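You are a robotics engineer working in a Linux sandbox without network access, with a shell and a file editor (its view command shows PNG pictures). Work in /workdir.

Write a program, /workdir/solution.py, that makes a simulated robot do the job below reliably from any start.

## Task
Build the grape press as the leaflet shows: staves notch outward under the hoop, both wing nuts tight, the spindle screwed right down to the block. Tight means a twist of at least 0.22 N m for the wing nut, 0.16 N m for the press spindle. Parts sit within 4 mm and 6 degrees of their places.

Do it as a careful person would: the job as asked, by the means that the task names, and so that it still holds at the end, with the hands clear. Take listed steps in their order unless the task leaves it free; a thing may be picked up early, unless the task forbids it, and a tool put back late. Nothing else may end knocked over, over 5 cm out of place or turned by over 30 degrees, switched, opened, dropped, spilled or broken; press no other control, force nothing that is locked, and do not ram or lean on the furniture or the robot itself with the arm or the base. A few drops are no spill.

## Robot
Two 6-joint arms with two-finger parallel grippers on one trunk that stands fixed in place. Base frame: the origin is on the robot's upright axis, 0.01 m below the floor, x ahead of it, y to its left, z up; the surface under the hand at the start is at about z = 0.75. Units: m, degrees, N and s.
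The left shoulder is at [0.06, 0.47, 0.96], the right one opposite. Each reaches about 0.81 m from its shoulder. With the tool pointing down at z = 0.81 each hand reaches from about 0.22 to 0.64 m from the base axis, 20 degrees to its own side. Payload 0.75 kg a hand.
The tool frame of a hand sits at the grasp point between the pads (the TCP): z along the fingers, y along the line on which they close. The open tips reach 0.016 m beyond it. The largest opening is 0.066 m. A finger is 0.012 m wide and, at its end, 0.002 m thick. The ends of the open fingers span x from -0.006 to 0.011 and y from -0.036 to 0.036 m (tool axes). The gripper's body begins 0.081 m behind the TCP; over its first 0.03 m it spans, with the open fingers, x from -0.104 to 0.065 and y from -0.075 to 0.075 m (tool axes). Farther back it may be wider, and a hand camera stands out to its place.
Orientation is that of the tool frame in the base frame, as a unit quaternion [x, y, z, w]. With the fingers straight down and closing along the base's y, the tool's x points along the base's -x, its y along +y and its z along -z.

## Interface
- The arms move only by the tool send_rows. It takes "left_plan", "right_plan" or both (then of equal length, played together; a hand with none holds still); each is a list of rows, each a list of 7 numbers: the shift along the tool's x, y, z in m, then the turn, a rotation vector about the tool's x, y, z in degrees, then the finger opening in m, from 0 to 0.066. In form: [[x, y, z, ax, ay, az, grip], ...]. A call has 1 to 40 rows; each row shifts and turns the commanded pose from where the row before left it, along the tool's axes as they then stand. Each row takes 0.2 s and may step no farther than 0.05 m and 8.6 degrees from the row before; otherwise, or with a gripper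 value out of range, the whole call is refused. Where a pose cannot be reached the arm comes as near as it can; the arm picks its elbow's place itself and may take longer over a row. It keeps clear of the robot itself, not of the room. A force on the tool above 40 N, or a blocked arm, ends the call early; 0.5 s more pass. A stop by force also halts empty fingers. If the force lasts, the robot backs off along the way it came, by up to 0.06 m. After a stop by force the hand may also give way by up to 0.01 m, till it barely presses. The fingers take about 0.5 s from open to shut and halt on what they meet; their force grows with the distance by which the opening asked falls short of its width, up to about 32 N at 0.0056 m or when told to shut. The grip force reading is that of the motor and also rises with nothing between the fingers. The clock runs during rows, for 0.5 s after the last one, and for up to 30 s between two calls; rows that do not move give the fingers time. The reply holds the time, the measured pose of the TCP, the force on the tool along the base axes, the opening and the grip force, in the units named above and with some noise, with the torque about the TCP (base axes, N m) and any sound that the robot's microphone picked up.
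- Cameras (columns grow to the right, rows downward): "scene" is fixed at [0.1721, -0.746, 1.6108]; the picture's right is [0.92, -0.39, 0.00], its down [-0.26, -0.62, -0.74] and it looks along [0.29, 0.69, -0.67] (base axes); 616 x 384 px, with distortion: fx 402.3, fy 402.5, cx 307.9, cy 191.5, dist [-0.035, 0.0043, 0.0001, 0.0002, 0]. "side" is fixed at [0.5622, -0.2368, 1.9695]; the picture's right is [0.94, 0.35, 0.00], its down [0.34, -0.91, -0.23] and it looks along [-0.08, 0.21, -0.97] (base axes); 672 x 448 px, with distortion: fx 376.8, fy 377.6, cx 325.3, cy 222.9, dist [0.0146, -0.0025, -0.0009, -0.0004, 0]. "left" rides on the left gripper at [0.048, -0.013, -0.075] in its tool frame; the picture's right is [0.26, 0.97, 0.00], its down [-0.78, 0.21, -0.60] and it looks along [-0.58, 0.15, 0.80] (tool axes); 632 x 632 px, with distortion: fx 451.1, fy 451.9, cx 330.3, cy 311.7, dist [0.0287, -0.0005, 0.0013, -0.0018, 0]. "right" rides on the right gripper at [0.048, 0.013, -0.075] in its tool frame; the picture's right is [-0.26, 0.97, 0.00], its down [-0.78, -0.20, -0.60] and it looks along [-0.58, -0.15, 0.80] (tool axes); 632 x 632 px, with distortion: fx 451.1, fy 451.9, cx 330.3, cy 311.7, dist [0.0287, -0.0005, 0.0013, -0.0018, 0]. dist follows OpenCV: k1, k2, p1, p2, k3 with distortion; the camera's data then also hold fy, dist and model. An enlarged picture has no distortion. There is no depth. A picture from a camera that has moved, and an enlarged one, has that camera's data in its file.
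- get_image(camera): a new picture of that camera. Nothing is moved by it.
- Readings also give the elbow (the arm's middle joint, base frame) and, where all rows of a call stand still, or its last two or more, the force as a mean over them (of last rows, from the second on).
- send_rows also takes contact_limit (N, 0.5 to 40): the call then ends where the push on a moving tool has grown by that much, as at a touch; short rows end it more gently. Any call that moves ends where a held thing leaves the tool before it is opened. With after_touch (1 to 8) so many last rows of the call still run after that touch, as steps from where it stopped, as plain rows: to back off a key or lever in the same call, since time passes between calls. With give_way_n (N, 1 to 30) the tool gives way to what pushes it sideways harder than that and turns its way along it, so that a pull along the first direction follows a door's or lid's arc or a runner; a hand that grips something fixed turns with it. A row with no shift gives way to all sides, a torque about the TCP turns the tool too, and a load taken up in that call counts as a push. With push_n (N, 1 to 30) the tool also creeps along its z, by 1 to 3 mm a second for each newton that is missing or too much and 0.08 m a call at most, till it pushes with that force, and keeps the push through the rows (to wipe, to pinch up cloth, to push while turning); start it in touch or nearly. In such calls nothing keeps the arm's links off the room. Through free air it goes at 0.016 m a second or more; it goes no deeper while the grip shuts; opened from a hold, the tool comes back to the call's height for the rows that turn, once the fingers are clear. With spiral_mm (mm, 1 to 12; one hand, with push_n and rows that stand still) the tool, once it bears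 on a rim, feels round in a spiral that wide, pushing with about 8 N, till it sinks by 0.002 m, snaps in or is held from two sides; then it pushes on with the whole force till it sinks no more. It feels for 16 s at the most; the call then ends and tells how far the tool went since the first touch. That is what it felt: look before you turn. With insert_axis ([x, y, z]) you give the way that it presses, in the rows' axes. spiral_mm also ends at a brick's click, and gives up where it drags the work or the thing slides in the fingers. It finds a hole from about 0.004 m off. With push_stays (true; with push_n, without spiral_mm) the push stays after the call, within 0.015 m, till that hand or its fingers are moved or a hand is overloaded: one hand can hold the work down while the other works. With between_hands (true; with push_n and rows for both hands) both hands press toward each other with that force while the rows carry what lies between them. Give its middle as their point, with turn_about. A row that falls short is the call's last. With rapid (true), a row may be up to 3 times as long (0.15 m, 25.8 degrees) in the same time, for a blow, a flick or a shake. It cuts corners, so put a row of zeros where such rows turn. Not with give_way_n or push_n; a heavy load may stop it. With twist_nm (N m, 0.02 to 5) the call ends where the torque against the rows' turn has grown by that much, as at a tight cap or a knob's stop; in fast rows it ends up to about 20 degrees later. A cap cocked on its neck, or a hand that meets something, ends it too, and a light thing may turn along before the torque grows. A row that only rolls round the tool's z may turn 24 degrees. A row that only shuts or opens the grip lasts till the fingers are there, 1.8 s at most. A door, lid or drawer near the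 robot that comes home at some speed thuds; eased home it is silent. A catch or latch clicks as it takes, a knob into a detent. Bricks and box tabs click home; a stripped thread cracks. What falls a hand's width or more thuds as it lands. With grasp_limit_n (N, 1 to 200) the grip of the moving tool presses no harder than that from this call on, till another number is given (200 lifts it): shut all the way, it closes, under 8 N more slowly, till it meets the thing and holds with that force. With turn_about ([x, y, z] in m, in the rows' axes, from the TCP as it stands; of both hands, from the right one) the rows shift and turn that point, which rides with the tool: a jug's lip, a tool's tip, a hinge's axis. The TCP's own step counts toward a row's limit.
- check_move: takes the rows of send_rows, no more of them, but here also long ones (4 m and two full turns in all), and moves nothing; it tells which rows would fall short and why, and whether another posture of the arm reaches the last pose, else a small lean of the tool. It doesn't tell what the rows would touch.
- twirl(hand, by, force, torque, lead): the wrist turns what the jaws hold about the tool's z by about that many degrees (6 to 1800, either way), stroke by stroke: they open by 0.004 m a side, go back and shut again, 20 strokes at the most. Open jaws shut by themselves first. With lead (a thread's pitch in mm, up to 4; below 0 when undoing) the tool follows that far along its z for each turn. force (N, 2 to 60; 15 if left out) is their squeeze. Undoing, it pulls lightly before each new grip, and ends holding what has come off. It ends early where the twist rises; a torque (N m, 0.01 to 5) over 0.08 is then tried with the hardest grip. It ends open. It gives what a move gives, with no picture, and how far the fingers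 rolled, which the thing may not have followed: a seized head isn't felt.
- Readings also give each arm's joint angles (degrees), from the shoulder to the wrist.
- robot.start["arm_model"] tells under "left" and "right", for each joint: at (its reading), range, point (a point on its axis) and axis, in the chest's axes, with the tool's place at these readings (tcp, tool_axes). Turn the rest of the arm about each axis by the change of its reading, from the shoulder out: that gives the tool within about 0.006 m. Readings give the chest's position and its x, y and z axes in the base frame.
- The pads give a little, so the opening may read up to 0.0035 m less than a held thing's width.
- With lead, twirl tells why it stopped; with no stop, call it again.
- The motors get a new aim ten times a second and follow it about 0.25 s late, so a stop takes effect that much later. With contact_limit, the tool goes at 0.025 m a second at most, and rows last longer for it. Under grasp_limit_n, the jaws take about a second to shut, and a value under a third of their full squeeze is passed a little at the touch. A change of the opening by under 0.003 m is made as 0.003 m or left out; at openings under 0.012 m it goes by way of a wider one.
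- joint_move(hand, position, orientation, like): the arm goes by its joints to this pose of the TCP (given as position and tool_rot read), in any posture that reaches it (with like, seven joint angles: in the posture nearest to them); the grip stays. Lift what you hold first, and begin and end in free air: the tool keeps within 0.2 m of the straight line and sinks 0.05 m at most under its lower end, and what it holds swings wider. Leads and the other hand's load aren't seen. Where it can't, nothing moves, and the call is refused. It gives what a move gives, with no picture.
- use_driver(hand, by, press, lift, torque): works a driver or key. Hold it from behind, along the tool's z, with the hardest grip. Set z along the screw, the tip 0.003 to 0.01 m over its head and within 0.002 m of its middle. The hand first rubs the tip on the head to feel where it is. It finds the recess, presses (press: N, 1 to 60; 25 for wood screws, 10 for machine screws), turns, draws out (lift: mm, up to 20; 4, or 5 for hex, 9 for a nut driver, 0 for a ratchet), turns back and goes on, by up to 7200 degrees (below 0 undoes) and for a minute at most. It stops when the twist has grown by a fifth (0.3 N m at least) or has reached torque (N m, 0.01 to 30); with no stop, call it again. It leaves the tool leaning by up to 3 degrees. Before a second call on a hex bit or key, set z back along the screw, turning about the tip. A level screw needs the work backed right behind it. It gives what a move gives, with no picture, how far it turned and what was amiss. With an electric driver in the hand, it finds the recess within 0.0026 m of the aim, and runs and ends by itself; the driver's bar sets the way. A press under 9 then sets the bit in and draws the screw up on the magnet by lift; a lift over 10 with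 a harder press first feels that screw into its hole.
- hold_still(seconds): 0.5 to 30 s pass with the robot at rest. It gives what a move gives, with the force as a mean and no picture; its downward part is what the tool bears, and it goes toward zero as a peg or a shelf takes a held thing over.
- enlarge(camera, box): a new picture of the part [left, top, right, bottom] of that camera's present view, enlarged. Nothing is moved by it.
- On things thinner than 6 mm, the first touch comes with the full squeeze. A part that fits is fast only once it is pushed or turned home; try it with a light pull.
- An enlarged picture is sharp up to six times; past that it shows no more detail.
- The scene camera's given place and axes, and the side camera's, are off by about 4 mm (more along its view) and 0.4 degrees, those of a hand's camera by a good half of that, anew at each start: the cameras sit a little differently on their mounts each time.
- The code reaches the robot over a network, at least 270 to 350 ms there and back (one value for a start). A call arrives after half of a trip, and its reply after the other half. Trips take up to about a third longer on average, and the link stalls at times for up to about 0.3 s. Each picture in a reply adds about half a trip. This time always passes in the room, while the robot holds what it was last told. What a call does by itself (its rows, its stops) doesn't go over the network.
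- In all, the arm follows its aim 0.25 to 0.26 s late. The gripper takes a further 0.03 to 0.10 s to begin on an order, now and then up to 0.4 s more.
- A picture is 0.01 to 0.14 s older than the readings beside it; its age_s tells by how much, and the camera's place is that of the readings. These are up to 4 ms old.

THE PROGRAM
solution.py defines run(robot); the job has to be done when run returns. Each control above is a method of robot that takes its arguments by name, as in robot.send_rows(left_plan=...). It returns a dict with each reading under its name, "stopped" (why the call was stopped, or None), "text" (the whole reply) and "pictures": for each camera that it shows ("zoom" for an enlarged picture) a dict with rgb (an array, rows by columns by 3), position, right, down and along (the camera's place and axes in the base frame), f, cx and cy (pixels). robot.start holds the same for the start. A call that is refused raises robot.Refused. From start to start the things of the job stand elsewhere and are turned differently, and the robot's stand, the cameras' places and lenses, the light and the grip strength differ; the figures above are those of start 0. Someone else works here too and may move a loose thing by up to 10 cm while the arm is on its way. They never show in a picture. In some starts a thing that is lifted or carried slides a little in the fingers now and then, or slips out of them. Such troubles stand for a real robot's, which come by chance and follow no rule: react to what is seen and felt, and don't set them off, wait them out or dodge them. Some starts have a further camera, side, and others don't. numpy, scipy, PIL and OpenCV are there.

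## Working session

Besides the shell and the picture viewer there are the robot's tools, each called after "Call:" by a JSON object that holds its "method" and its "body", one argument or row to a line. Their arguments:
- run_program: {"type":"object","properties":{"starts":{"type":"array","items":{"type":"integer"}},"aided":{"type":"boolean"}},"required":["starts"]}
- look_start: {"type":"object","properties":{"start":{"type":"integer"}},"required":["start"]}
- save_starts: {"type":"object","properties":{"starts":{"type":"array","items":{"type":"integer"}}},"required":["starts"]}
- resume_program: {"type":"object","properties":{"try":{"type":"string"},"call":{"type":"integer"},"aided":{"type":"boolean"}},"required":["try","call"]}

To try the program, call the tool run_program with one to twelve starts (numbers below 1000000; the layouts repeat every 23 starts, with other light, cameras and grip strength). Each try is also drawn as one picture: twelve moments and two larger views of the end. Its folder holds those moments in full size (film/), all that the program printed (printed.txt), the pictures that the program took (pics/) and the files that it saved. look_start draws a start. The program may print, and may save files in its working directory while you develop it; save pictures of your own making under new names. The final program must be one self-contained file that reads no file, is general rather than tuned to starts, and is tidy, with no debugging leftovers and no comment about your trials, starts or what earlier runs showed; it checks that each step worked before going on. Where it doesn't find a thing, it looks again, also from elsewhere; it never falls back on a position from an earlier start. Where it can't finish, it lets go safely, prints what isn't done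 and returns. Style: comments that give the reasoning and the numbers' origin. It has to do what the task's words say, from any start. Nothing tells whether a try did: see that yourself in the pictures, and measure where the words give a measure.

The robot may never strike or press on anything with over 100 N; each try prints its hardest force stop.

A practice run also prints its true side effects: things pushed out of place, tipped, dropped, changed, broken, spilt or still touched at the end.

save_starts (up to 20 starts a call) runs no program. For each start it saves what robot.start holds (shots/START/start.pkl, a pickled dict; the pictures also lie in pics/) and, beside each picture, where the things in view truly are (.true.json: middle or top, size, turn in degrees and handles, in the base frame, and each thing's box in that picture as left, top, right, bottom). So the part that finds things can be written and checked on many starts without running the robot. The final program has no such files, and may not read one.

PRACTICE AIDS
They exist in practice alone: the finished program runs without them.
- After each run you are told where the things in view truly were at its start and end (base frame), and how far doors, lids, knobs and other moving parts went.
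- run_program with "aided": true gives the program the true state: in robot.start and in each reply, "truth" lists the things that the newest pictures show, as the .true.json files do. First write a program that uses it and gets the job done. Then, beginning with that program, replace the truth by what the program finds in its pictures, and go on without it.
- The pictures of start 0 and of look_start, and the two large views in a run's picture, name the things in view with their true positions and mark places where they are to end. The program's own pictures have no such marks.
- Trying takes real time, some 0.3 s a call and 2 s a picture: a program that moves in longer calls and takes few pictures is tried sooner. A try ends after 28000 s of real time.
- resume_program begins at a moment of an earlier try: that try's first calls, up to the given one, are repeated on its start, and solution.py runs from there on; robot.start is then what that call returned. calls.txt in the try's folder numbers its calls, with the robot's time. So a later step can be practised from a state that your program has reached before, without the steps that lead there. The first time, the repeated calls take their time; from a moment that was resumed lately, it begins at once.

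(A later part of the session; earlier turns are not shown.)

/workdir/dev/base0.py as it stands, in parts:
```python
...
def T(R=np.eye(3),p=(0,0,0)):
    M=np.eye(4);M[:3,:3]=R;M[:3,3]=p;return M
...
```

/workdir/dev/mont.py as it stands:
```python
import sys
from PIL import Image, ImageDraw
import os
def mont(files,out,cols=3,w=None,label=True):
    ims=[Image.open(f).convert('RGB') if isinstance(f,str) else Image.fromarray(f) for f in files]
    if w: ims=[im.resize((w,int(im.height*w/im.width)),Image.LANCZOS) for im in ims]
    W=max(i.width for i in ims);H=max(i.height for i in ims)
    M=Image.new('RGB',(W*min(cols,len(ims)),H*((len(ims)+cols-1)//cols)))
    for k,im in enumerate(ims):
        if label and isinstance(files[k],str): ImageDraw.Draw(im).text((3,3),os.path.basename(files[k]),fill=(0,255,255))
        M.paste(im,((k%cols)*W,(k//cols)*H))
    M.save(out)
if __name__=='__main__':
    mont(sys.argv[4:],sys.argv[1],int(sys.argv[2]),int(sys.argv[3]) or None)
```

Call:
{"method": "run_program", "body": {
  "starts": [0,13,22],
  "aided": true
}}

```text
start 0: the program crashed; ended at 100 s after 88 calls; force stops 0; side effects: none; picture: runs/008_start0/film.png
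truly, at the start (base frame, m): oak stave middle [0.621, 0.494, 0.797], turned -146.0 degrees; oak stave middle [0.477, 0.391, 0.797], turned 177.0 degrees; oak stave middle [0.474, 0.326, 0.797], turned 177.0 degrees; oak stave middle [0.386, 0.227, 0.797], turned 55.0 degrees; oak stave middle [0.746, 0.49, 0.797], turned 73.0 degrees; oak stave middle [0.567, 0.386, 0.797], turned 177.0 degrees; oak stave middle [0.563, 0.321, 0.797], turned 177.0 degrees; oak stave middle [0.668, 0.208, 0.797], turned 56.0 degrees; iron hoop middle [0.693, 0.353, 0.757], turned -82.0 degrees; pressing plate middle [0.325, -0.058, 0.77], turned -65.0 degrees; pressing block middle [0.529, -0.184, 0.792], turned -65.0 degrees; press beam middle [0.641, -0.332, 0.761], turned -85.0 degrees; wing nut middle [0.303, -0.242, 0.761], turned 141.0 degrees; wing nut middle [0.401, -0.303, 0.761], turned 139.0 degrees; press spindle middle [0.505, -0.289, 0.767], turned -140.0 degrees
truly, at the end (base frame, m): oak stave middle [0.621, 0.494, 0.797], turned -146.0 degrees; oak stave middle [0.477, 0.391, 0.797], turned 177.0 degrees; oak stave middle [0.474, 0.326, 0.797], turned 177.0 degrees; oak stave middle [0.386, 0.227, 0.797], turned 55.0 degrees; oak stave middle [0.746, 0.49, 0.797], turned 73.0 degrees; oak stave middle [0.567, 0.386, 0.797], turned 177.0 degrees; oak stave middle [0.563, 0.321, 0.797], turned 177.0 degrees; oak stave middle [0.668, 0.208, 0.797], turned 56.0 degrees; iron hoop middle [0.693, 0.353, 0.757], turned -82.0 degrees; pressing plate middle [0.325, -0.058, 0.77], turned -65.0 degrees; pressing block middle [0.529, -0.184, 0.792], turned -65.0 degrees; press beam middle [0.641, -0.332, 0.761], turned -85.0 degrees; wing nut middle [0.303, -0.242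, 0.761], turned 141.0 degrees; wing nut middle [0.401, -0.303, 0.761], turned 139.0 degrees; press spindle middle [0.505, -0.289, 0.767], turned -140.0 degrees
t0 1799013285.839844
Traceback (most recent call last):
  File "solution.py", line 84, in run
    if n>=11: jm(h,B)
              ~~^^^^^
  File "solution.py", line 50, in jm
    q=r.joint_move(hand=h,position=B[:3,3].tolist(),orientation=Rot.from_matrix(B[:3,:3]).as_quat().tolist()); cmd[h]=B;LOG[-1][2]['cmd']=B
  File "solution.py", line 14, in f
    r=getattr(s.r,n)(**k); s.n+=1
Refused: it found no way there; nothing moved

start 13: the program ran to its end; ended at 199 s after 156 calls; force stops 0; side effects: none; picture: runs/008_start13/film.png
truly, at the start (base frame, m): oak stave middle [0.308, 0.388, 0.796], turned 118.0 degrees; oak stave middle [0.421, 0.319, 0.796], turned -176.0 degrees; oak stave middle [0.352, 0.303, 0.796], turned 153.0 degrees; oak stave middle [0.43, 0.189, 0.796], turned -176.0 degrees; oak stave middle [0.524, 0.436, 0.796], turned 28.0 degrees; oak stave middle [0.511, 0.325, 0.796], turned -176.0 degrees; oak stave middle [0.515, 0.261, 0.796], turned -176.0 degrees; oak stave middle [0.495, 0.152, 0.796], turned 70.0 degrees; iron hoop middle [0.683, 0.299, 0.755], turned -29.0 degrees; pressing plate middle [0.397, -0.207, 0.769], turned -27.0 degrees; pressing block middle [0.639, -0.106, 0.791], turned 154.0 degrees; press beam middle [0.688, -0.31, 0.759], turned -86.0 degrees; wing nut middle [0.28, -0.227, 0.76], turned -108.0 degrees; wing nut middle [0.471, -0.401, 0.76], turned -1.0 degrees; press spindle middle [0.537, -0.277, 0.766], turned -91.0 degrees
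truly, at the end (base frame, m): oak stave middle [0.308, 0.388, 0.796], turned 118.0 degrees; oak stave middle [0.421, 0.319, 0.796], turned -176.0 degrees; oak stave middle [0.352, 0.303, 0.796], turned 153.0 degrees; oak stave middle [0.43, 0.189, 0.796], turned -176.0 degrees; oak stave middle [0.524, 0.436, 0.796], turned 28.0 degrees; oak stave middle [0.511, 0.325, 0.796], turned -176.0 degrees; oak stave middle [0.515, 0.261, 0.796], turned -176.0 degrees; oak stave middle [0.495, 0.152, 0.796], turned 70.0 degrees; iron hoop middle [0.683, 0.299, 0.755], turned -29.0 degrees; pressing plate middle [0.397, -0.207, 0.769], turned -27.0 degrees; pressing block middle [0.639, -0.106, 0.791], turned 154.0 degrees; press beam middle [0.688, -0.31, 0.759], turned -86.0 degrees; wing nut middle [0.28, -0.227, 0.76], turned -108.0 degrees; wing nut middle [0.471, -0.401, 0.76], turned -1.0 degrees; press spindle middle [0.537, -0.277, 0.766], turned -91.0 degrees
t0 1799013286.3721147
t1 1799013480.9703918

start 22: the program ran to its end; ended at 197 s after 156 calls; force stops 0; side effects: none; picture: runs/008_start22/film.png
truly, at the start (base frame, m): oak stave middle [0.477, 0.451, 0.791], turned 153.0 degrees; oak stave middle [0.365, 0.335, 0.791], turned 99.0 degrees; oak stave middle [0.369, 0.22, 0.791], turned -88.0 degrees; oak stave middle [0.438, 0.211, 0.791], turned -5.0 degrees; oak stave middle [0.753, 0.404, 0.791], turned -91.0 degrees; oak stave middle [0.583, 0.342, 0.791], turned 175.0 degrees; oak stave middle [0.578, 0.277, 0.791], turned 175.0 degrees; oak stave middle [0.378, 0.141, 0.791], turned -76.0 degrees; iron hoop middle [0.689, 0.29, 0.75], turned -5.0 degrees; pressing plate middle [0.308, -0.079, 0.764], turned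 -36.0 degrees; pressing block middle [0.55, -0.153, 0.786], turned 78.0 degrees; press beam middle [0.631, -0.379, 0.754], turned 108.0 degrees; wing nut middle [0.339, -0.248, 0.755], turned 89.0 degrees; wing nut middle [0.428, -0.494, 0.755], turned 136.0 degrees; press spindle middle [0.451, -0.333, 0.761], turned -173.0 degrees
truly, at the end (base frame, m): oak stave middle [0.477, 0.451, 0.791], turned 153.0 degrees; oak stave middle [0.365, 0.335, 0.791], turned 99.0 degrees; oak stave middle [0.369, 0.22, 0.791], turned -88.0 degrees; oak stave middle [0.438, 0.211, 0.791], turned -5.0 degrees; oak stave middle [0.753, 0.404, 0.791], turned -91.0 degrees; oak stave middle [0.583, 0.342, 0.791], turned 175.0 degrees; oak stave middle [0.578, 0.277, 0.791], turned 175.0 degrees; oak stave middle [0.378, 0.141, 0.791], turned -76.0 degrees; iron hoop middle [0.689, 0.29, 0.75], turned -5.0 degrees; pressing plate middle [0.308, -0.079, 0.764], turned -36.0 degrees; pressing block middle [0.55, -0.153, 0.786], turned 78.0 degrees; press beam middle [0.631, -0.379, 0.754], turned 108.0 degrees; wing nut middle [0.339, -0.248, 0.755], turned 89.0 degrees; wing nut middle [0.428, -0.494, 0.755], turned 136.0 degrees; press spindle middle [0.451, -0.333, 0.761], turned -173.0 degrees
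t0 1799013285.5889492
t1 1799013477.8349059
```

```bash
cd /workdir; ls runs/008_start13/pics/*.png | xargs -n1 basename | tr '\n' ' '; python3 dev/mont.py /tmp/m.png 3 0 $(ls runs/008_start13/pics/*zoom.png | sed -n '1,12p');  python3 dev/mont.py /tmp/m2.png 3 0 $(ls runs/008_start0/pics/*zoom.png | sed -n '13,24p')
```

```text
000_left.png 000_right.png 000_scene.png 000_side.png 004_scene.png 005_side.png 006_zoom.png 007_zoom.png 008_zoom.png 009_zoom.png 010_zoom.png 011_zoom.png 012_zoom.png 013_zoom.png 014_zoom.png 016_zoom.png 017_zoom.png 018_zoom.png 019_zoom.png 020_zoom.png 021_zoom.png 022_zoom.png 023_zoom.png 024_zoom.png 025_zoom.png 027_zoom.png 028_zoom.png 029_zoom.png 030_zoom.png 031_zoom.png 032_zoom.png 033_zoom.png 034_zoom.png 035_zoom.png 036_zoom.png 038_zoom.png 042_left.png 043_zoom.png 044_zoom.png 046_left.png 049_left.png 051_left.png 054_left.png 055_zoom.png 056_zoom.png 058_left.png 061_left.png 063_left.png 066_left.png 067_zoom.png 068_zoom.png 070_left.png 073_left.png 078_left.png 081_left.png 082_zoom.png 083_zoom.png 085_left.png 088_left.png 090_left.png 093_left.png 094_zoom.png 095_zoom.png 098_left.png 100_left.png 103_left.png 105_left.png 106_zoom.png 107_zoom.png 110_left.png 116_right.png 117_zoom.png 118_zoom.png 121_right.png 123_right.png 126_right.png 128_right.png 129_zoom.png 130_zoom.png 133_right.png 135_right.png 137_right.png 140_right.png 141_zoom.png 142_zoom.png 144_right.png 146_right.png 151_right.png 154_right.png 155_zoom.png 156_zoom.png 158_right.png 161_right.png 163_right.png 165_right.png 166_zoom.png 167_zoom.png 170_right.png 172_right.png 174_right.png 176_right.png 177_zoom.png 179_zoom.png 181_right.png 
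```

View /tmp/m.png

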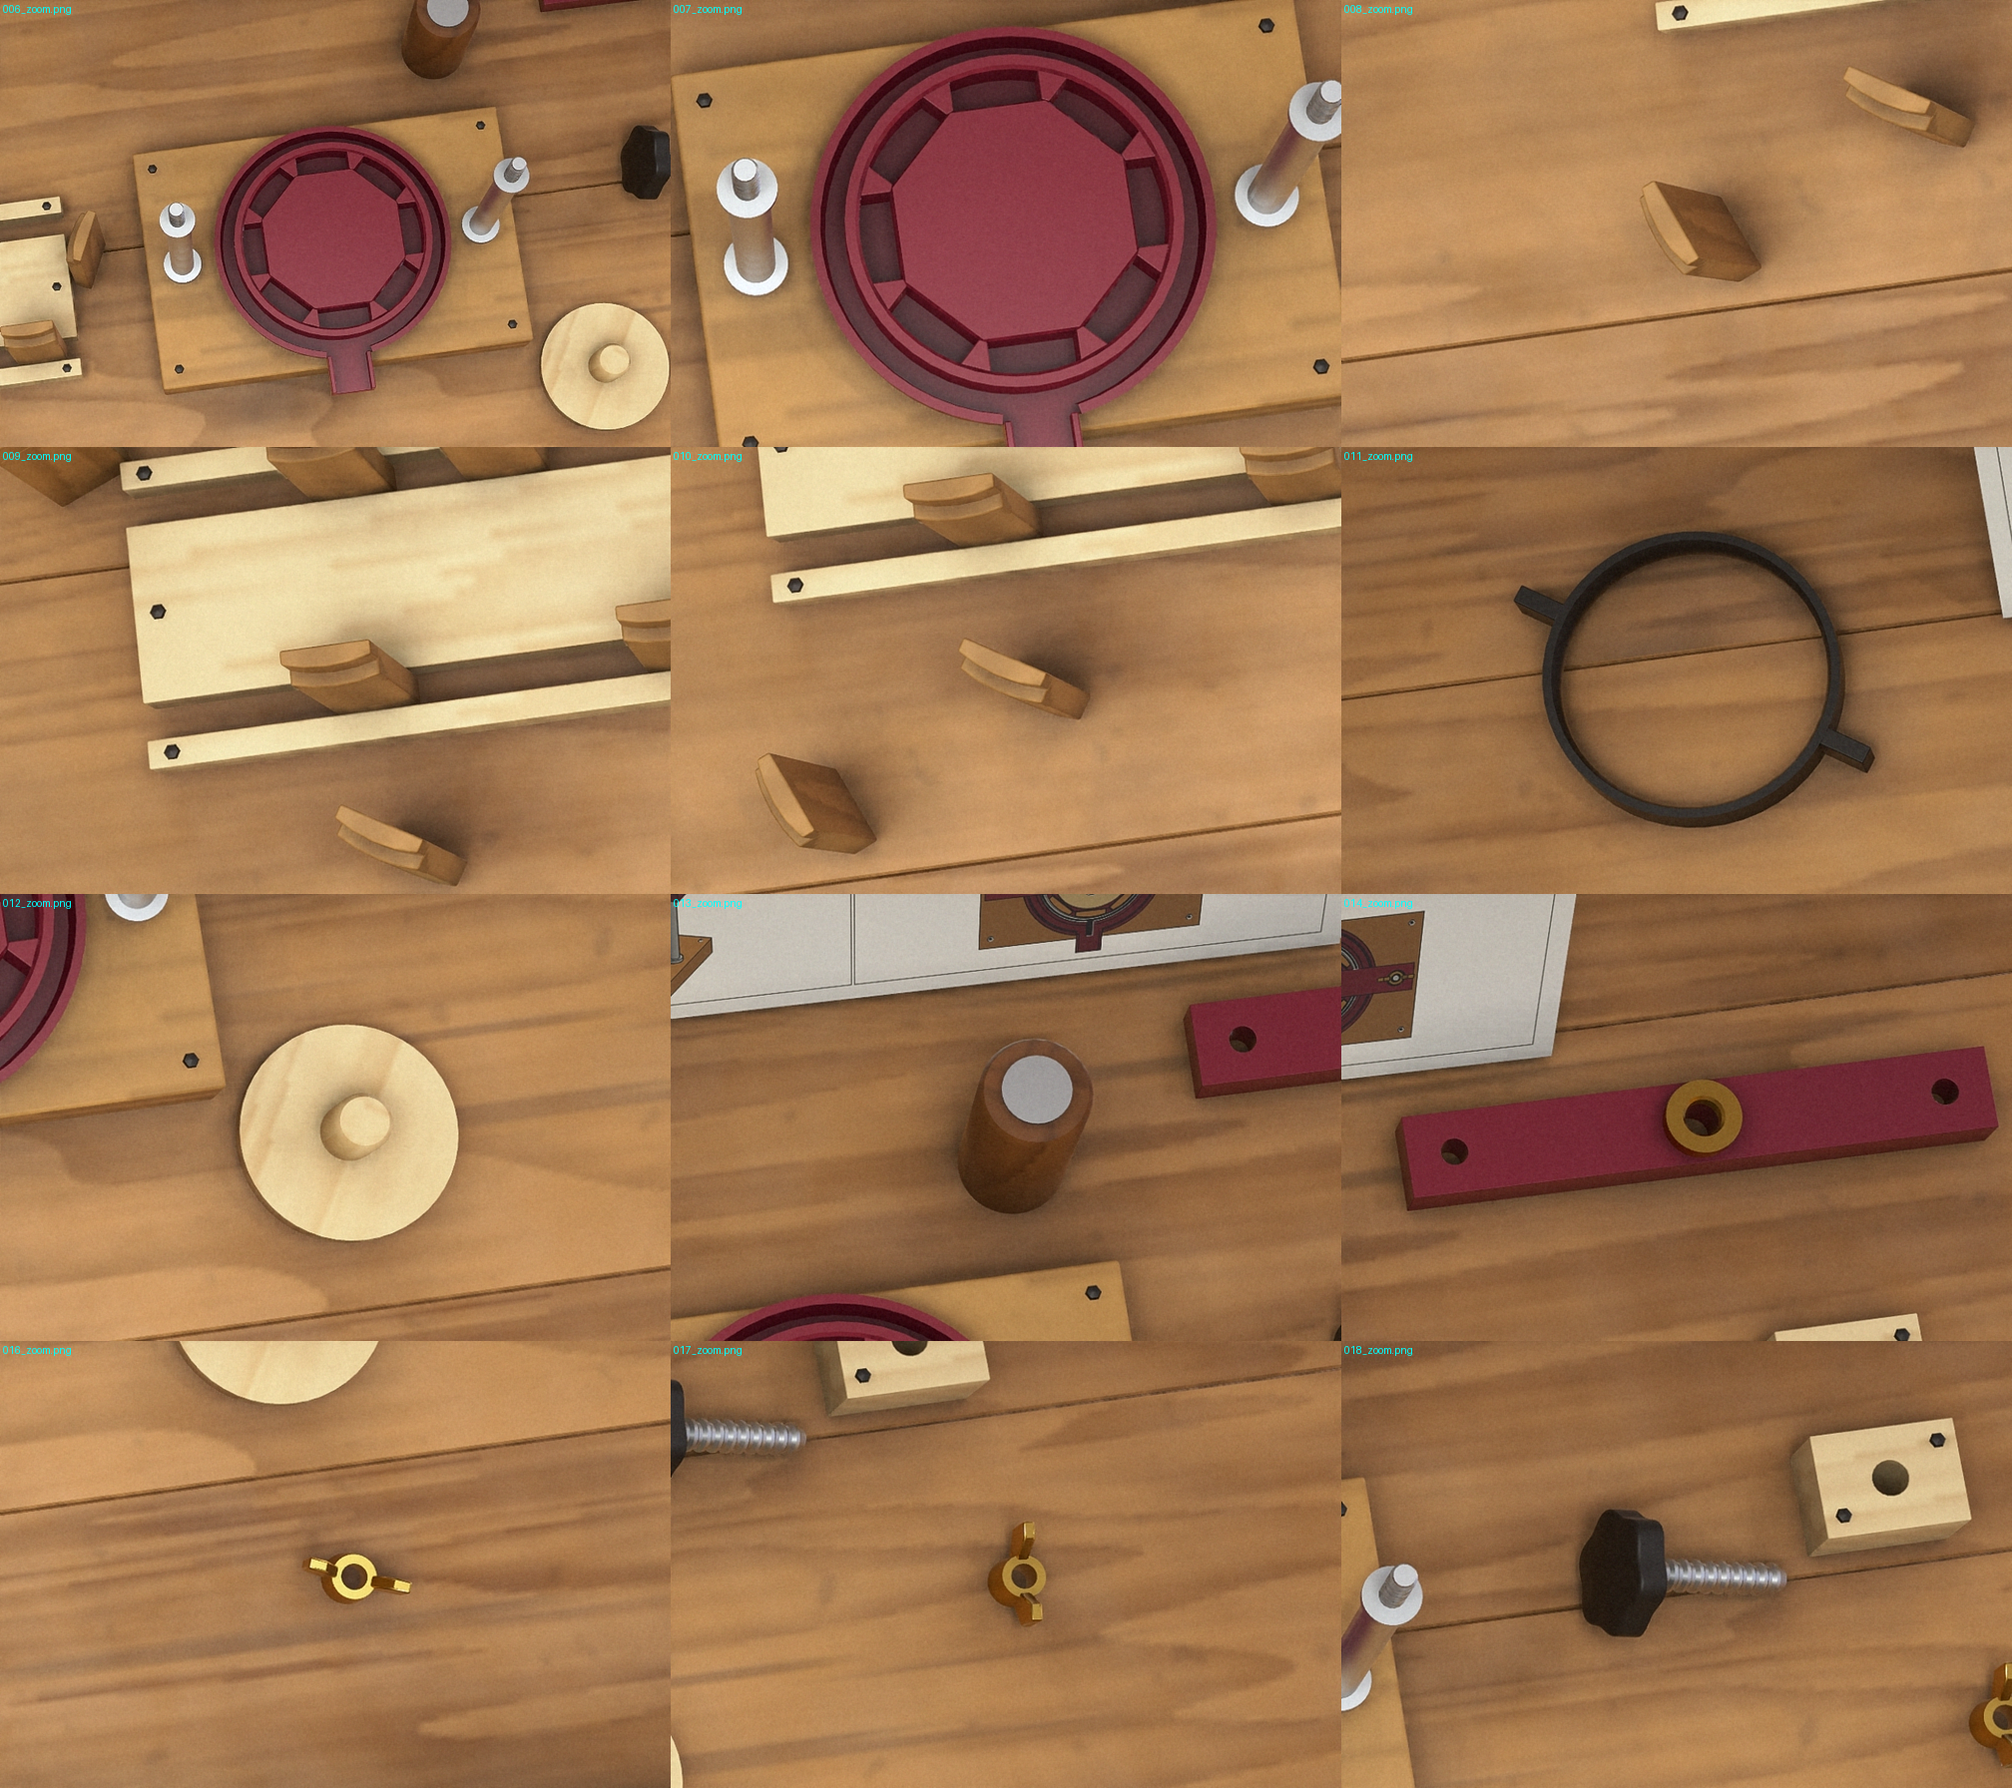

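View /tmp/m2.png

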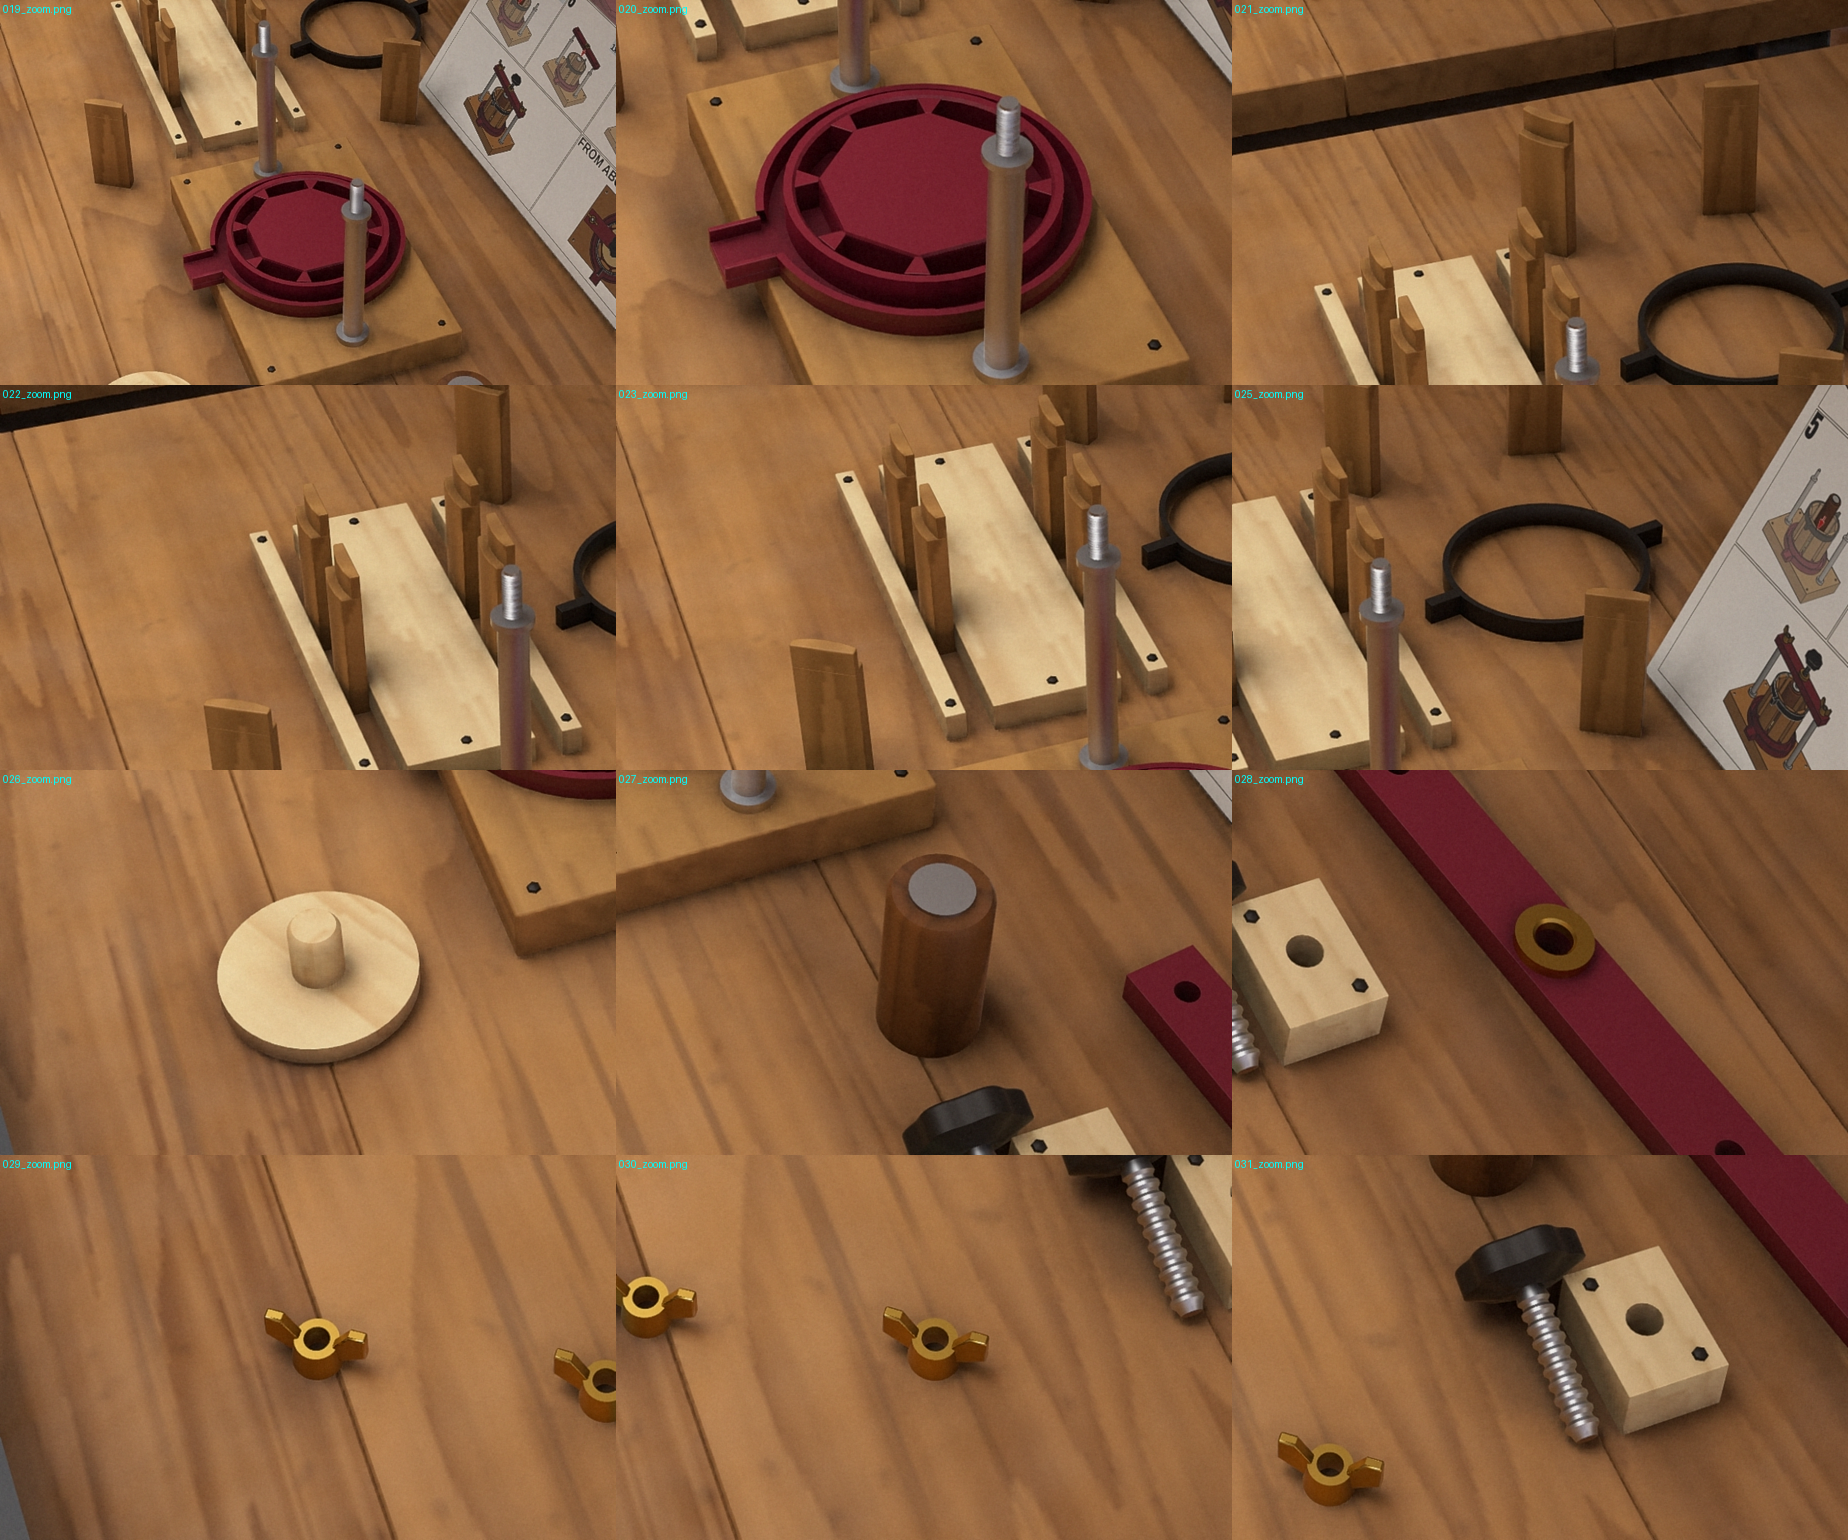

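```bash
cd /workdir/runs/008_start13/pics && python3 /workdir/dev/mont.py /tmp/m.png 4 450 042_left.png 054_left.png 081_left.png 093_left.png 116_right.png 128_right.png 154_right.png 165_right.png;  python3 /workdir/dev/mont.py /tmp/m2.png 4 450 043_zoom.png 044_zoom.png 082_zoom.png 083_zoom.png 117_zoom.png 118_zoom.png 155_zoom.png 156_zoom.png
```

```text
(no output)
```

View /tmp/m.png

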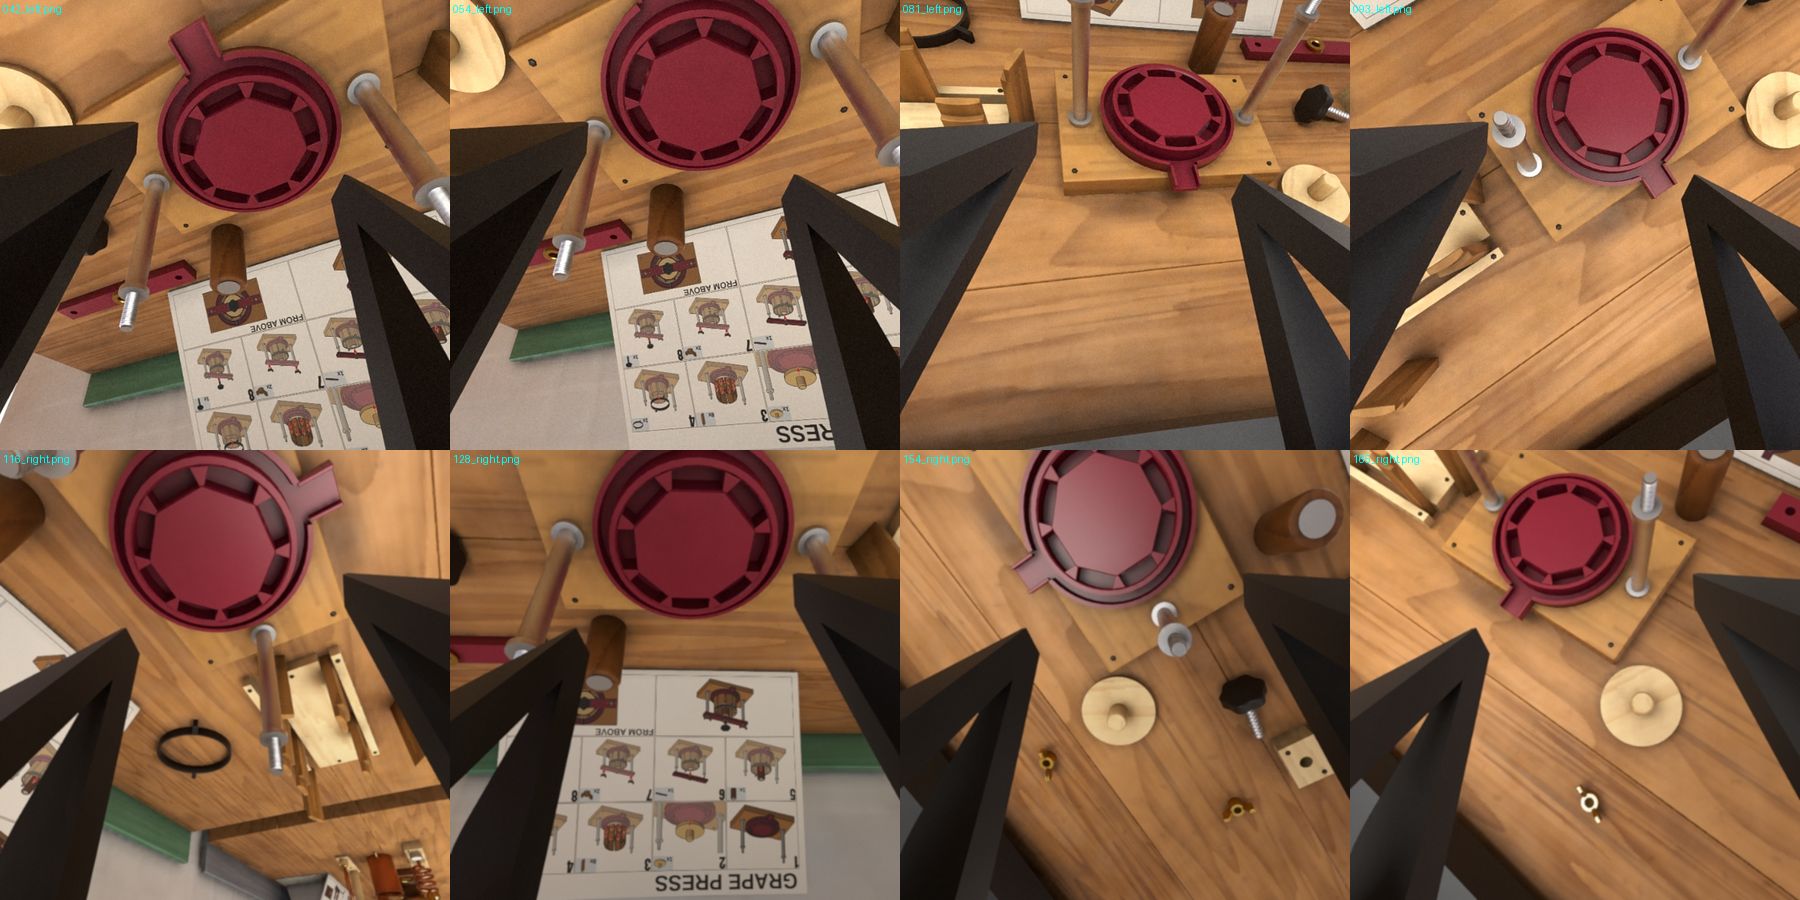

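View /tmp/m2.png

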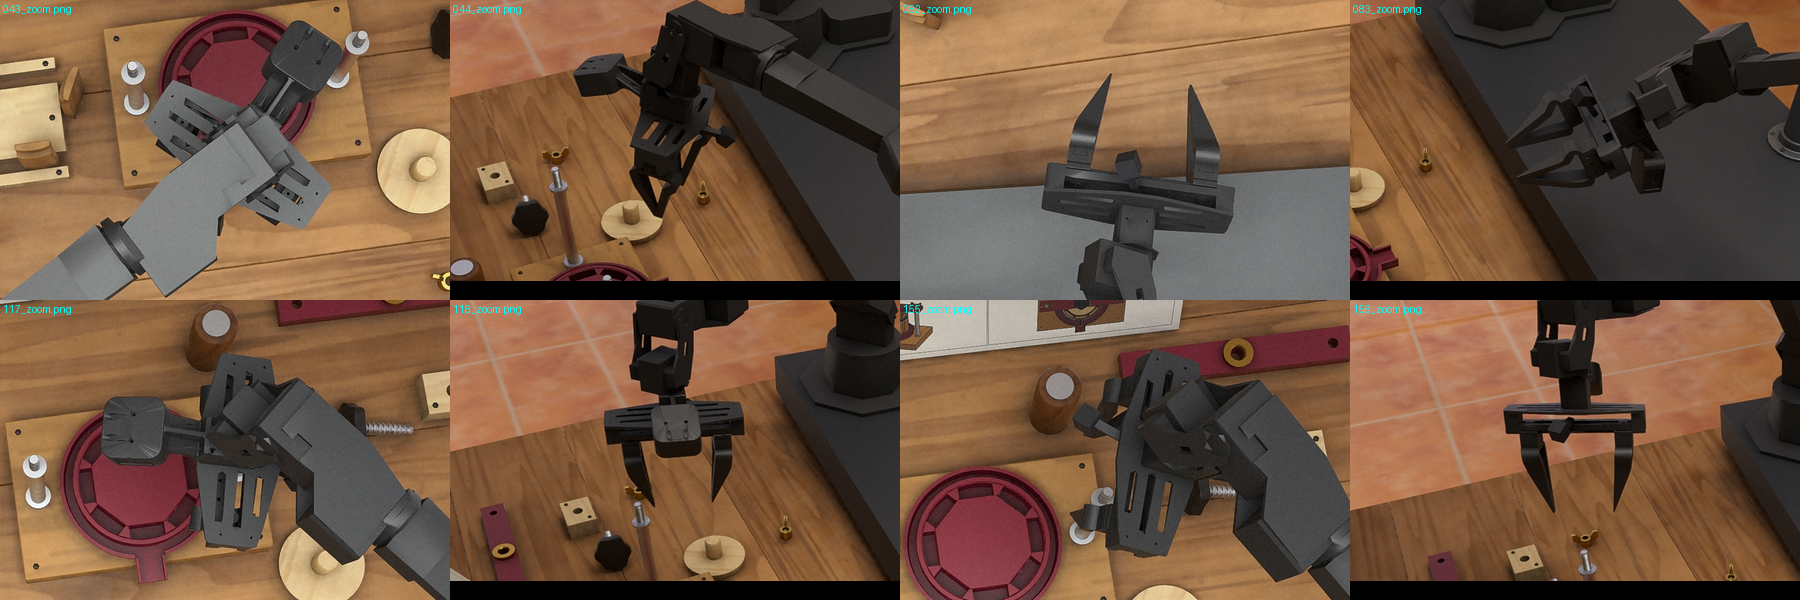

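```bash
cd /workdir && cat > dev/v0.py <<'E'
import numpy as np, cv2, pickle, glob, os, json
from scipy.spatial.transform import Rotation as Rot
np.set_printoptions(suppress=True,linewidth=200,precision=3)
def frame(R=None,p=(0,0,0)):
    M=np.eye(4)
    if R is not None: M[:3,:3]=R
    M[:3,3]=p;return M
def rz(a): return Rot.from_euler('z',a,degrees=True).as_matrix()
def apply(M,P): return P@M[:3,:3].T+M[:3,3]
def small(x): return frame(Rot.from_rotvec(x[3:]).as_matrix(),x[:3])
def unsmall(M): return np.r_[M[:3,3],Rot.from_matrix(M[:3,:3]).as_rotvec()]
inv=np.linalg.inv
def lathe(profile,at=(0,0),n=24):
    a=np.arange(n)*2*np.pi/n;k=1+(np.pi/n)**2/3
    return np.array([np.c_[at[0]+k*r*np.cos(a),at[1]+k*r*np.sin(a),np.full(n,z)] for r,z in profile])
def prism(poly,z0,z1):
    poly=np.array(poly,float);mid=poly*0+poly.mean(0)
    return np.array([np.c_[p,np.full(len(p),z)] for p,z in((mid,z0),(poly,z0),(poly,z1),(mid,z1))])
def box(x0,x1,y0,y1,z0,z1): return prism([(x0,y0),(x1,y0),(x1,y1),(x0,y1)],z0,z1)
class Mesh:
    def __init__(s,lofts):
        Q=[];N=[];E=[]
        for g in lofts:
            g=g/1000;h=np.roll(g,-1,1)
            q=np.stack([g[:-1],h[:-1],h[1:],g[1:]],2)
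            n=np.cross(q[:,:,2]-q[:,:,0],q[:,:,3]-q[:,:,1]);n/=np.linalg.norm(n,axis=2,keepdims=True)+1e-15
            Q.append(q.reshape(-1,4,3));N.append(n.reshape(-1,3))
            E.append(np.stack([g[1:-1],h[1:-1],n[:-1],n[1:]],2).reshape(-1,4,3))
            E.append(np.stack([h[:-1],h[1:],n,np.roll(n,-1,1)],2).reshape(-1,4,3))
        s.quads,s.normals,s.edges=map(np.concatenate,(Q,N,E))
        s.sharp=(s.edges[:,2]*s.edges[:,3]).sum(1)<0.8
class View:
    def __init__(s,p):
        rgb=p['rgb'];s.f=p['f'];s.c=np.array([p['cx'],p['cy']])-0.5*PIX
        if 'dist' in p:
            K=np.array([[s.f,0,s.c[0]],[0,p['fy'],s.c[1]],[0,0,1]]);K2=K.copy();K2[1,1]=s.f
            rgb=cv2.undistort(rgb,K,np.array(p['dist'],float),None,K2)
        s.rgb=rgb;s.size=np.array(rgb.shape[1::-1])
        s.read=frame(Rot.from_matrix(np.c_[p['right'],p['down'],p['along']]).as_matrix(),p['position']);s.pose=s.read.copy()
        s.img=np.log(cv2.GaussianBlur(rgb.astype(np.float32),(0,0),0.8)+60)
    def pix(s,P): return P[...,:2]/np.maximum(P[...,2:],1e-3)*s.f+s.c
    def project(s,X): return s.pix(apply(inv(s.pose),X))
    def ground(s,u,z):
        d=s.pose[:3,:3]@np.r_[(np.array(u)-s.c)/s.f,1];return s.pose[:3,3]+d*(z-s.pose[2,3])/d[2]
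PIX=0
def hidden(P,items):
    """P in camera frame"""
    out=np.zeros(len(P),bool);P32=P.astype(np.float32)
    for mesh,M in items:
        q=apply(M,mesh.quads);n=mesh.normals@M[:3,:3].T;d=(n*q[:,0]).sum(1);k=d<0
        q,n,d=q[k],n[k],d[k]
        hit=P32@n.T.astype(np.float32)<(d-0.0002).astype(np.float32)
        for i in range(4): hit&=P32@np.cross(q[:,i],q[:,(i+1)%4]).T.astype(np.float32)<=0
        out|=hit.any(1)
    return out
def samples(v,mesh,pose,others=(),gap=6):
    M=inv(v.pose)@pose;eye=inv(M)[:3,3];e=mesh.edges
    f1=((eye-e[:,0])*e[:,2]).sum(1)>0;f2=((eye-e[:,0])*e[:,3]).sum(1)>0
    a,b=apply(M,e[:,0]),apply(M,e[:,1])
    idx=np.flatnonzero(((f1!=f2)|(mesh.sharp&f1))&(a[:,2]>.01)&(b[:,2]>.01))
    d=v.pix(b[idx])-v.pix(a[idx]);L=np.linalg.norm(d,axis=1)+1e-9;c=np.cumsum(L)
    if not len(c): return idx,np.zeros(0),np.zeros((0,2))
    t=np.arange(gap/2,c[-1],gap);k=np.searchsorted(c,t);fr=1-(c[k]-t)/L[k]
    nrm=(d/L[:,None])[k][:,::-1]*[1,-1];k=idx[k]
    P=a[k]+(b[k]-a[k])*fr[:,None];u=v.pix(P)
    ok=((u>4)&(u<v.size-5)).all(1);k,fr,P,nrm=k[ok],fr[ok],P[ok],nrm[ok]
    ok=~hidden(P,[(mesh,M)]+[(m,inv(v.pose)@p) for m,p in others])
    return k[ok],fr[ok],nrm[ok]
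def pts(mesh,k,fr): e=mesh.edges[k];return e[:,0]+(e[:,1]-e[:,0])*fr[:,None]
def match(v,u,n,R):
    s=np.arange(-R-2,R+3,dtype=np.float32);t=n[:,::-1]*[1,-1];prof=0
    for o in(-2,0,2):
        xy=((u+o*t)[:,None]+n[:,None]*s[:,None]).astype(np.float32)
        prof=prof+cv2.remap(v.img,xy,None,cv2.INTER_LINEAR,borderMode=cv2.BORDER_REPLICATE)/3
    g=np.linalg.norm(prof[:,2:]-prof[:,:-2],axis=2)
    m=g[:,1:-1];pk=(m>g[:,:-2])&(m>=g[:,2:]);s=s[2:-2]
    sc=pk*(m/(m+0.08))*np.exp(-0.5*(s/(R*0.6))**2)
    j=sc.argmax(1);i=np.arange(len(u))
    a,b,c=g[i,j],g[i,j+1],g[i,j+2]
    off=s[j]+np.clip(0.5*(a-c)/(a-2*b+c-1e-9),-.5,.5)
    return off,pk[i,j]*b**2/(b**2+0.06**2)
def draw(v,items,k=2,col=(0,255,0)):
    im=cv2.resize(v.rgb,None,fx=k,fy=k,interpolation=cv2.INTER_CUBIC)
    for mesh,pose in items:
        kk,fr,n=samples(v,mesh,pose,[i for i in items if i[1] is not pose],gap=4/k*1.5)
        for u in (v.project(apply(pose,pts(mesh,kk,fr)))+.5)*k-.5: im[int(round(u[1])),int(round(u[0]))]=col
    return im
def load(run):
    L=pickle.load(open(run+'/log.pkl','rb'));fs=sorted((f for f in glob.glob(run+'/pics/*.png') if not os.path.basename(f).startswith('000')),key=lambda f:int(os.path.basename(f).split('_')[0]))
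    V=[];last={}
    for n,k,q,i in L:
        last.update(q)
        for c,p in q.get('pictures',{}).items():
            f=fs[len(V)];p['rgb']=cv2.imread(f)[...,::-1].copy();v=View(p);v.cam=k['camera'];v.zoom=c=='zoom';v.state=dict(last);v.name=os.path.basename(f)[:-4];V.append(v)
    return L,V
def orient_maps(v,tol,k=1):
    img=v.img if k==1 else cv2.GaussianBlur(v.img,(0,0),k*.6)
    gx=cv2.Sobel(img,cv2.CV_32F,1,0)/4*k;gy=cv2.Sobel(img,cv2.CV_32F,0,1)/4*k
    a,b,c=(gx*gx).sum(2),(gx*gy).sum(2),(gy*gy).sum(2)
    a,b,c=[cv2.GaussianBlur(x,(0,0),1.0) for x in(a,b,c)]
    out=[]
    for t in np.arange(8)*np.pi/8:
        m=np.maximum((a-c)*np.cos(2*t)+2*b*np.sin(2*t),0)/(a+c+0.05**2)
        m=cv2.dilate((m**2).astype(np.float32),cv2.getStructuringElement(cv2.MORPH_ELLIPSE,(2*tol+1,)*2))
        out.append(m)
    return np.array(out)
def shift_search(maps,u,n,R,step):
    b=np.round(np.arctan2(n[:,1],n[:,0])/np.pi*8).astype(int)%8
    mp=np.pad(maps,((0,0),(R,R),(R,R)),constant_values=0.1);acc=0
    for (x,y),k in zip(np.round(u).astype(int),b): acc=acc+mp[k,y:y+2*R+1:step,x:x+2*R+1:step]
    j=np.unravel_index(acc.argmax(),acc.shape);return acc.max()/len(u),np.array(j[::-1])*step-R
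def fit_cam(v,items,others=(),Rs=(8,5,3,2,2),sig=(.02,)*3+(.1,)*3):
    for R in Rs:
        X=[];N=[]
        for mesh,pose in items:
            k,fr,n=samples(v,mesh,pose,[i for i in items if i[1] is not pose]+list(others));X.append(apply(pose,pts(mesh,k,fr)));N.append(n)
        X=np.concatenate(X);n=np.concatenate(N);u=v.project(X)
        off,w0=match(v,u,n,R)
        if getattr(v,'mask',None) is not None: w0=w0*~v.mask[u[:,1].astype(int),u[:,0].astype(int)]
        J=np.stack([((v.pix(apply(inv(v.pose@small(e*1e-5)),X))-u)*n).sum(1)/1e-5 for e in np.eye(6)],1)
        x=np.zeros(6);x0=unsmall(inv(v.read)@v.pose);W=np.diag(1/np.array(sig)**2)
        for it in range(6):
            r=off-J@x;w=w0/(1+(r/(R*.25))**2)
            x=np.linalg.solve(J.T@(J*w[:,None])+W,J.T@(w*off)-W@x0)
        v.pose=v.pose@small(x)
    return (w0*(abs(r)<1)).mean()
E
cat > dev/g0.py <<'E'
from v0 import *
G=dict(bx=85,by=130,bz=25,r_out=82,r_rim=78.5,z_rim=43,z_floor=33,r_ring=68,r_in=62,z_top=49,ap=47.5,w0=2,w1=6,zw=49,zo=49,py=105,pr=9,fr=13,fz=30,cr=11,cz0=181,cz=185,sr=5,sz=215,sx=-108,sy=15,syi=12,szt=39,scx=74,scy=119,scz=28)
def press(g):
    globals().update(g)
    L=[box(-bx,bx,-by,by,0,bz),lathe([(0,bz),(r_out,bz),(r_out,z_rim),(r_rim,z_rim),(r_rim,z_floor),(r_ring,z_floor),(r_ring,z_top),(r_in,z_top),(r_in,z_floor),(0,z_floor)],n=48)]
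    a=np.radians(22.5+45*np.arange(8));R=ap/np.cos(np.pi/8)
    L.append(prism(np.c_[R*np.cos(a),R*np.sin(a)],z_floor,zo))
    for k in range(8):
        x0=R-w0*.414;x1=np.sqrt(r_in**2-w1**2)
        L.append(prism([(x0,-w0),(x1,-w1),(x1,w1),(x0,w0)],z_floor,zw)@rz(22.5+45*k).T)
    for s in(-1,1):
        L.append(lathe([(0,bz),(fr,bz),(fr,fz),(pr,fz),(pr,cz0),(cr,cz0),(cr,cz),(sr,cz),(sr,sz-1),(sr-1,sz),(0,sz)],(0,s*py)))
        L.append(box(sx,-80,min(s*sy,s*syi),max(s*sy,s*syi),bz,szt))
        for t in(-1,1): L.append(lathe([(0,bz),(3.3,bz),(3.3,scz),(0,scz)],(t*scx,s*scy),n=12))
    L.append(box(sx,-80,-syi,syi,bz,z_floor))
    return Mesh(L)
E
cat > /tmp/t.py <<'E'
import sys;sys.path.insert(0,'/workdir/dev')
from g0 import *
from mont import mont
L,V=load('/workdir/runs/008_start13')
v=V[2];print(v.name)
zt=0.748
a=v.ground((182,264),zt+.03);b=v.ground((481,225),zt+.03);print(a,b,np.linalg.norm(a-b))
yaw=np.degrees(np.arctan2(*(a-b)[1::-1]))-90
P=frame(rz(yaw),[*(a+b)[:2]/2,zt]);m=press(G)
mont([draw(V[i],[(m,P)]) for i in(3,15)],'/tmp/m.png',1)
E
python3 /tmp/t.py
```

```text
006_zoom
[0.481 0.08  0.778] [ 0.495 -0.13   0.778] 0.21056542985416232
```

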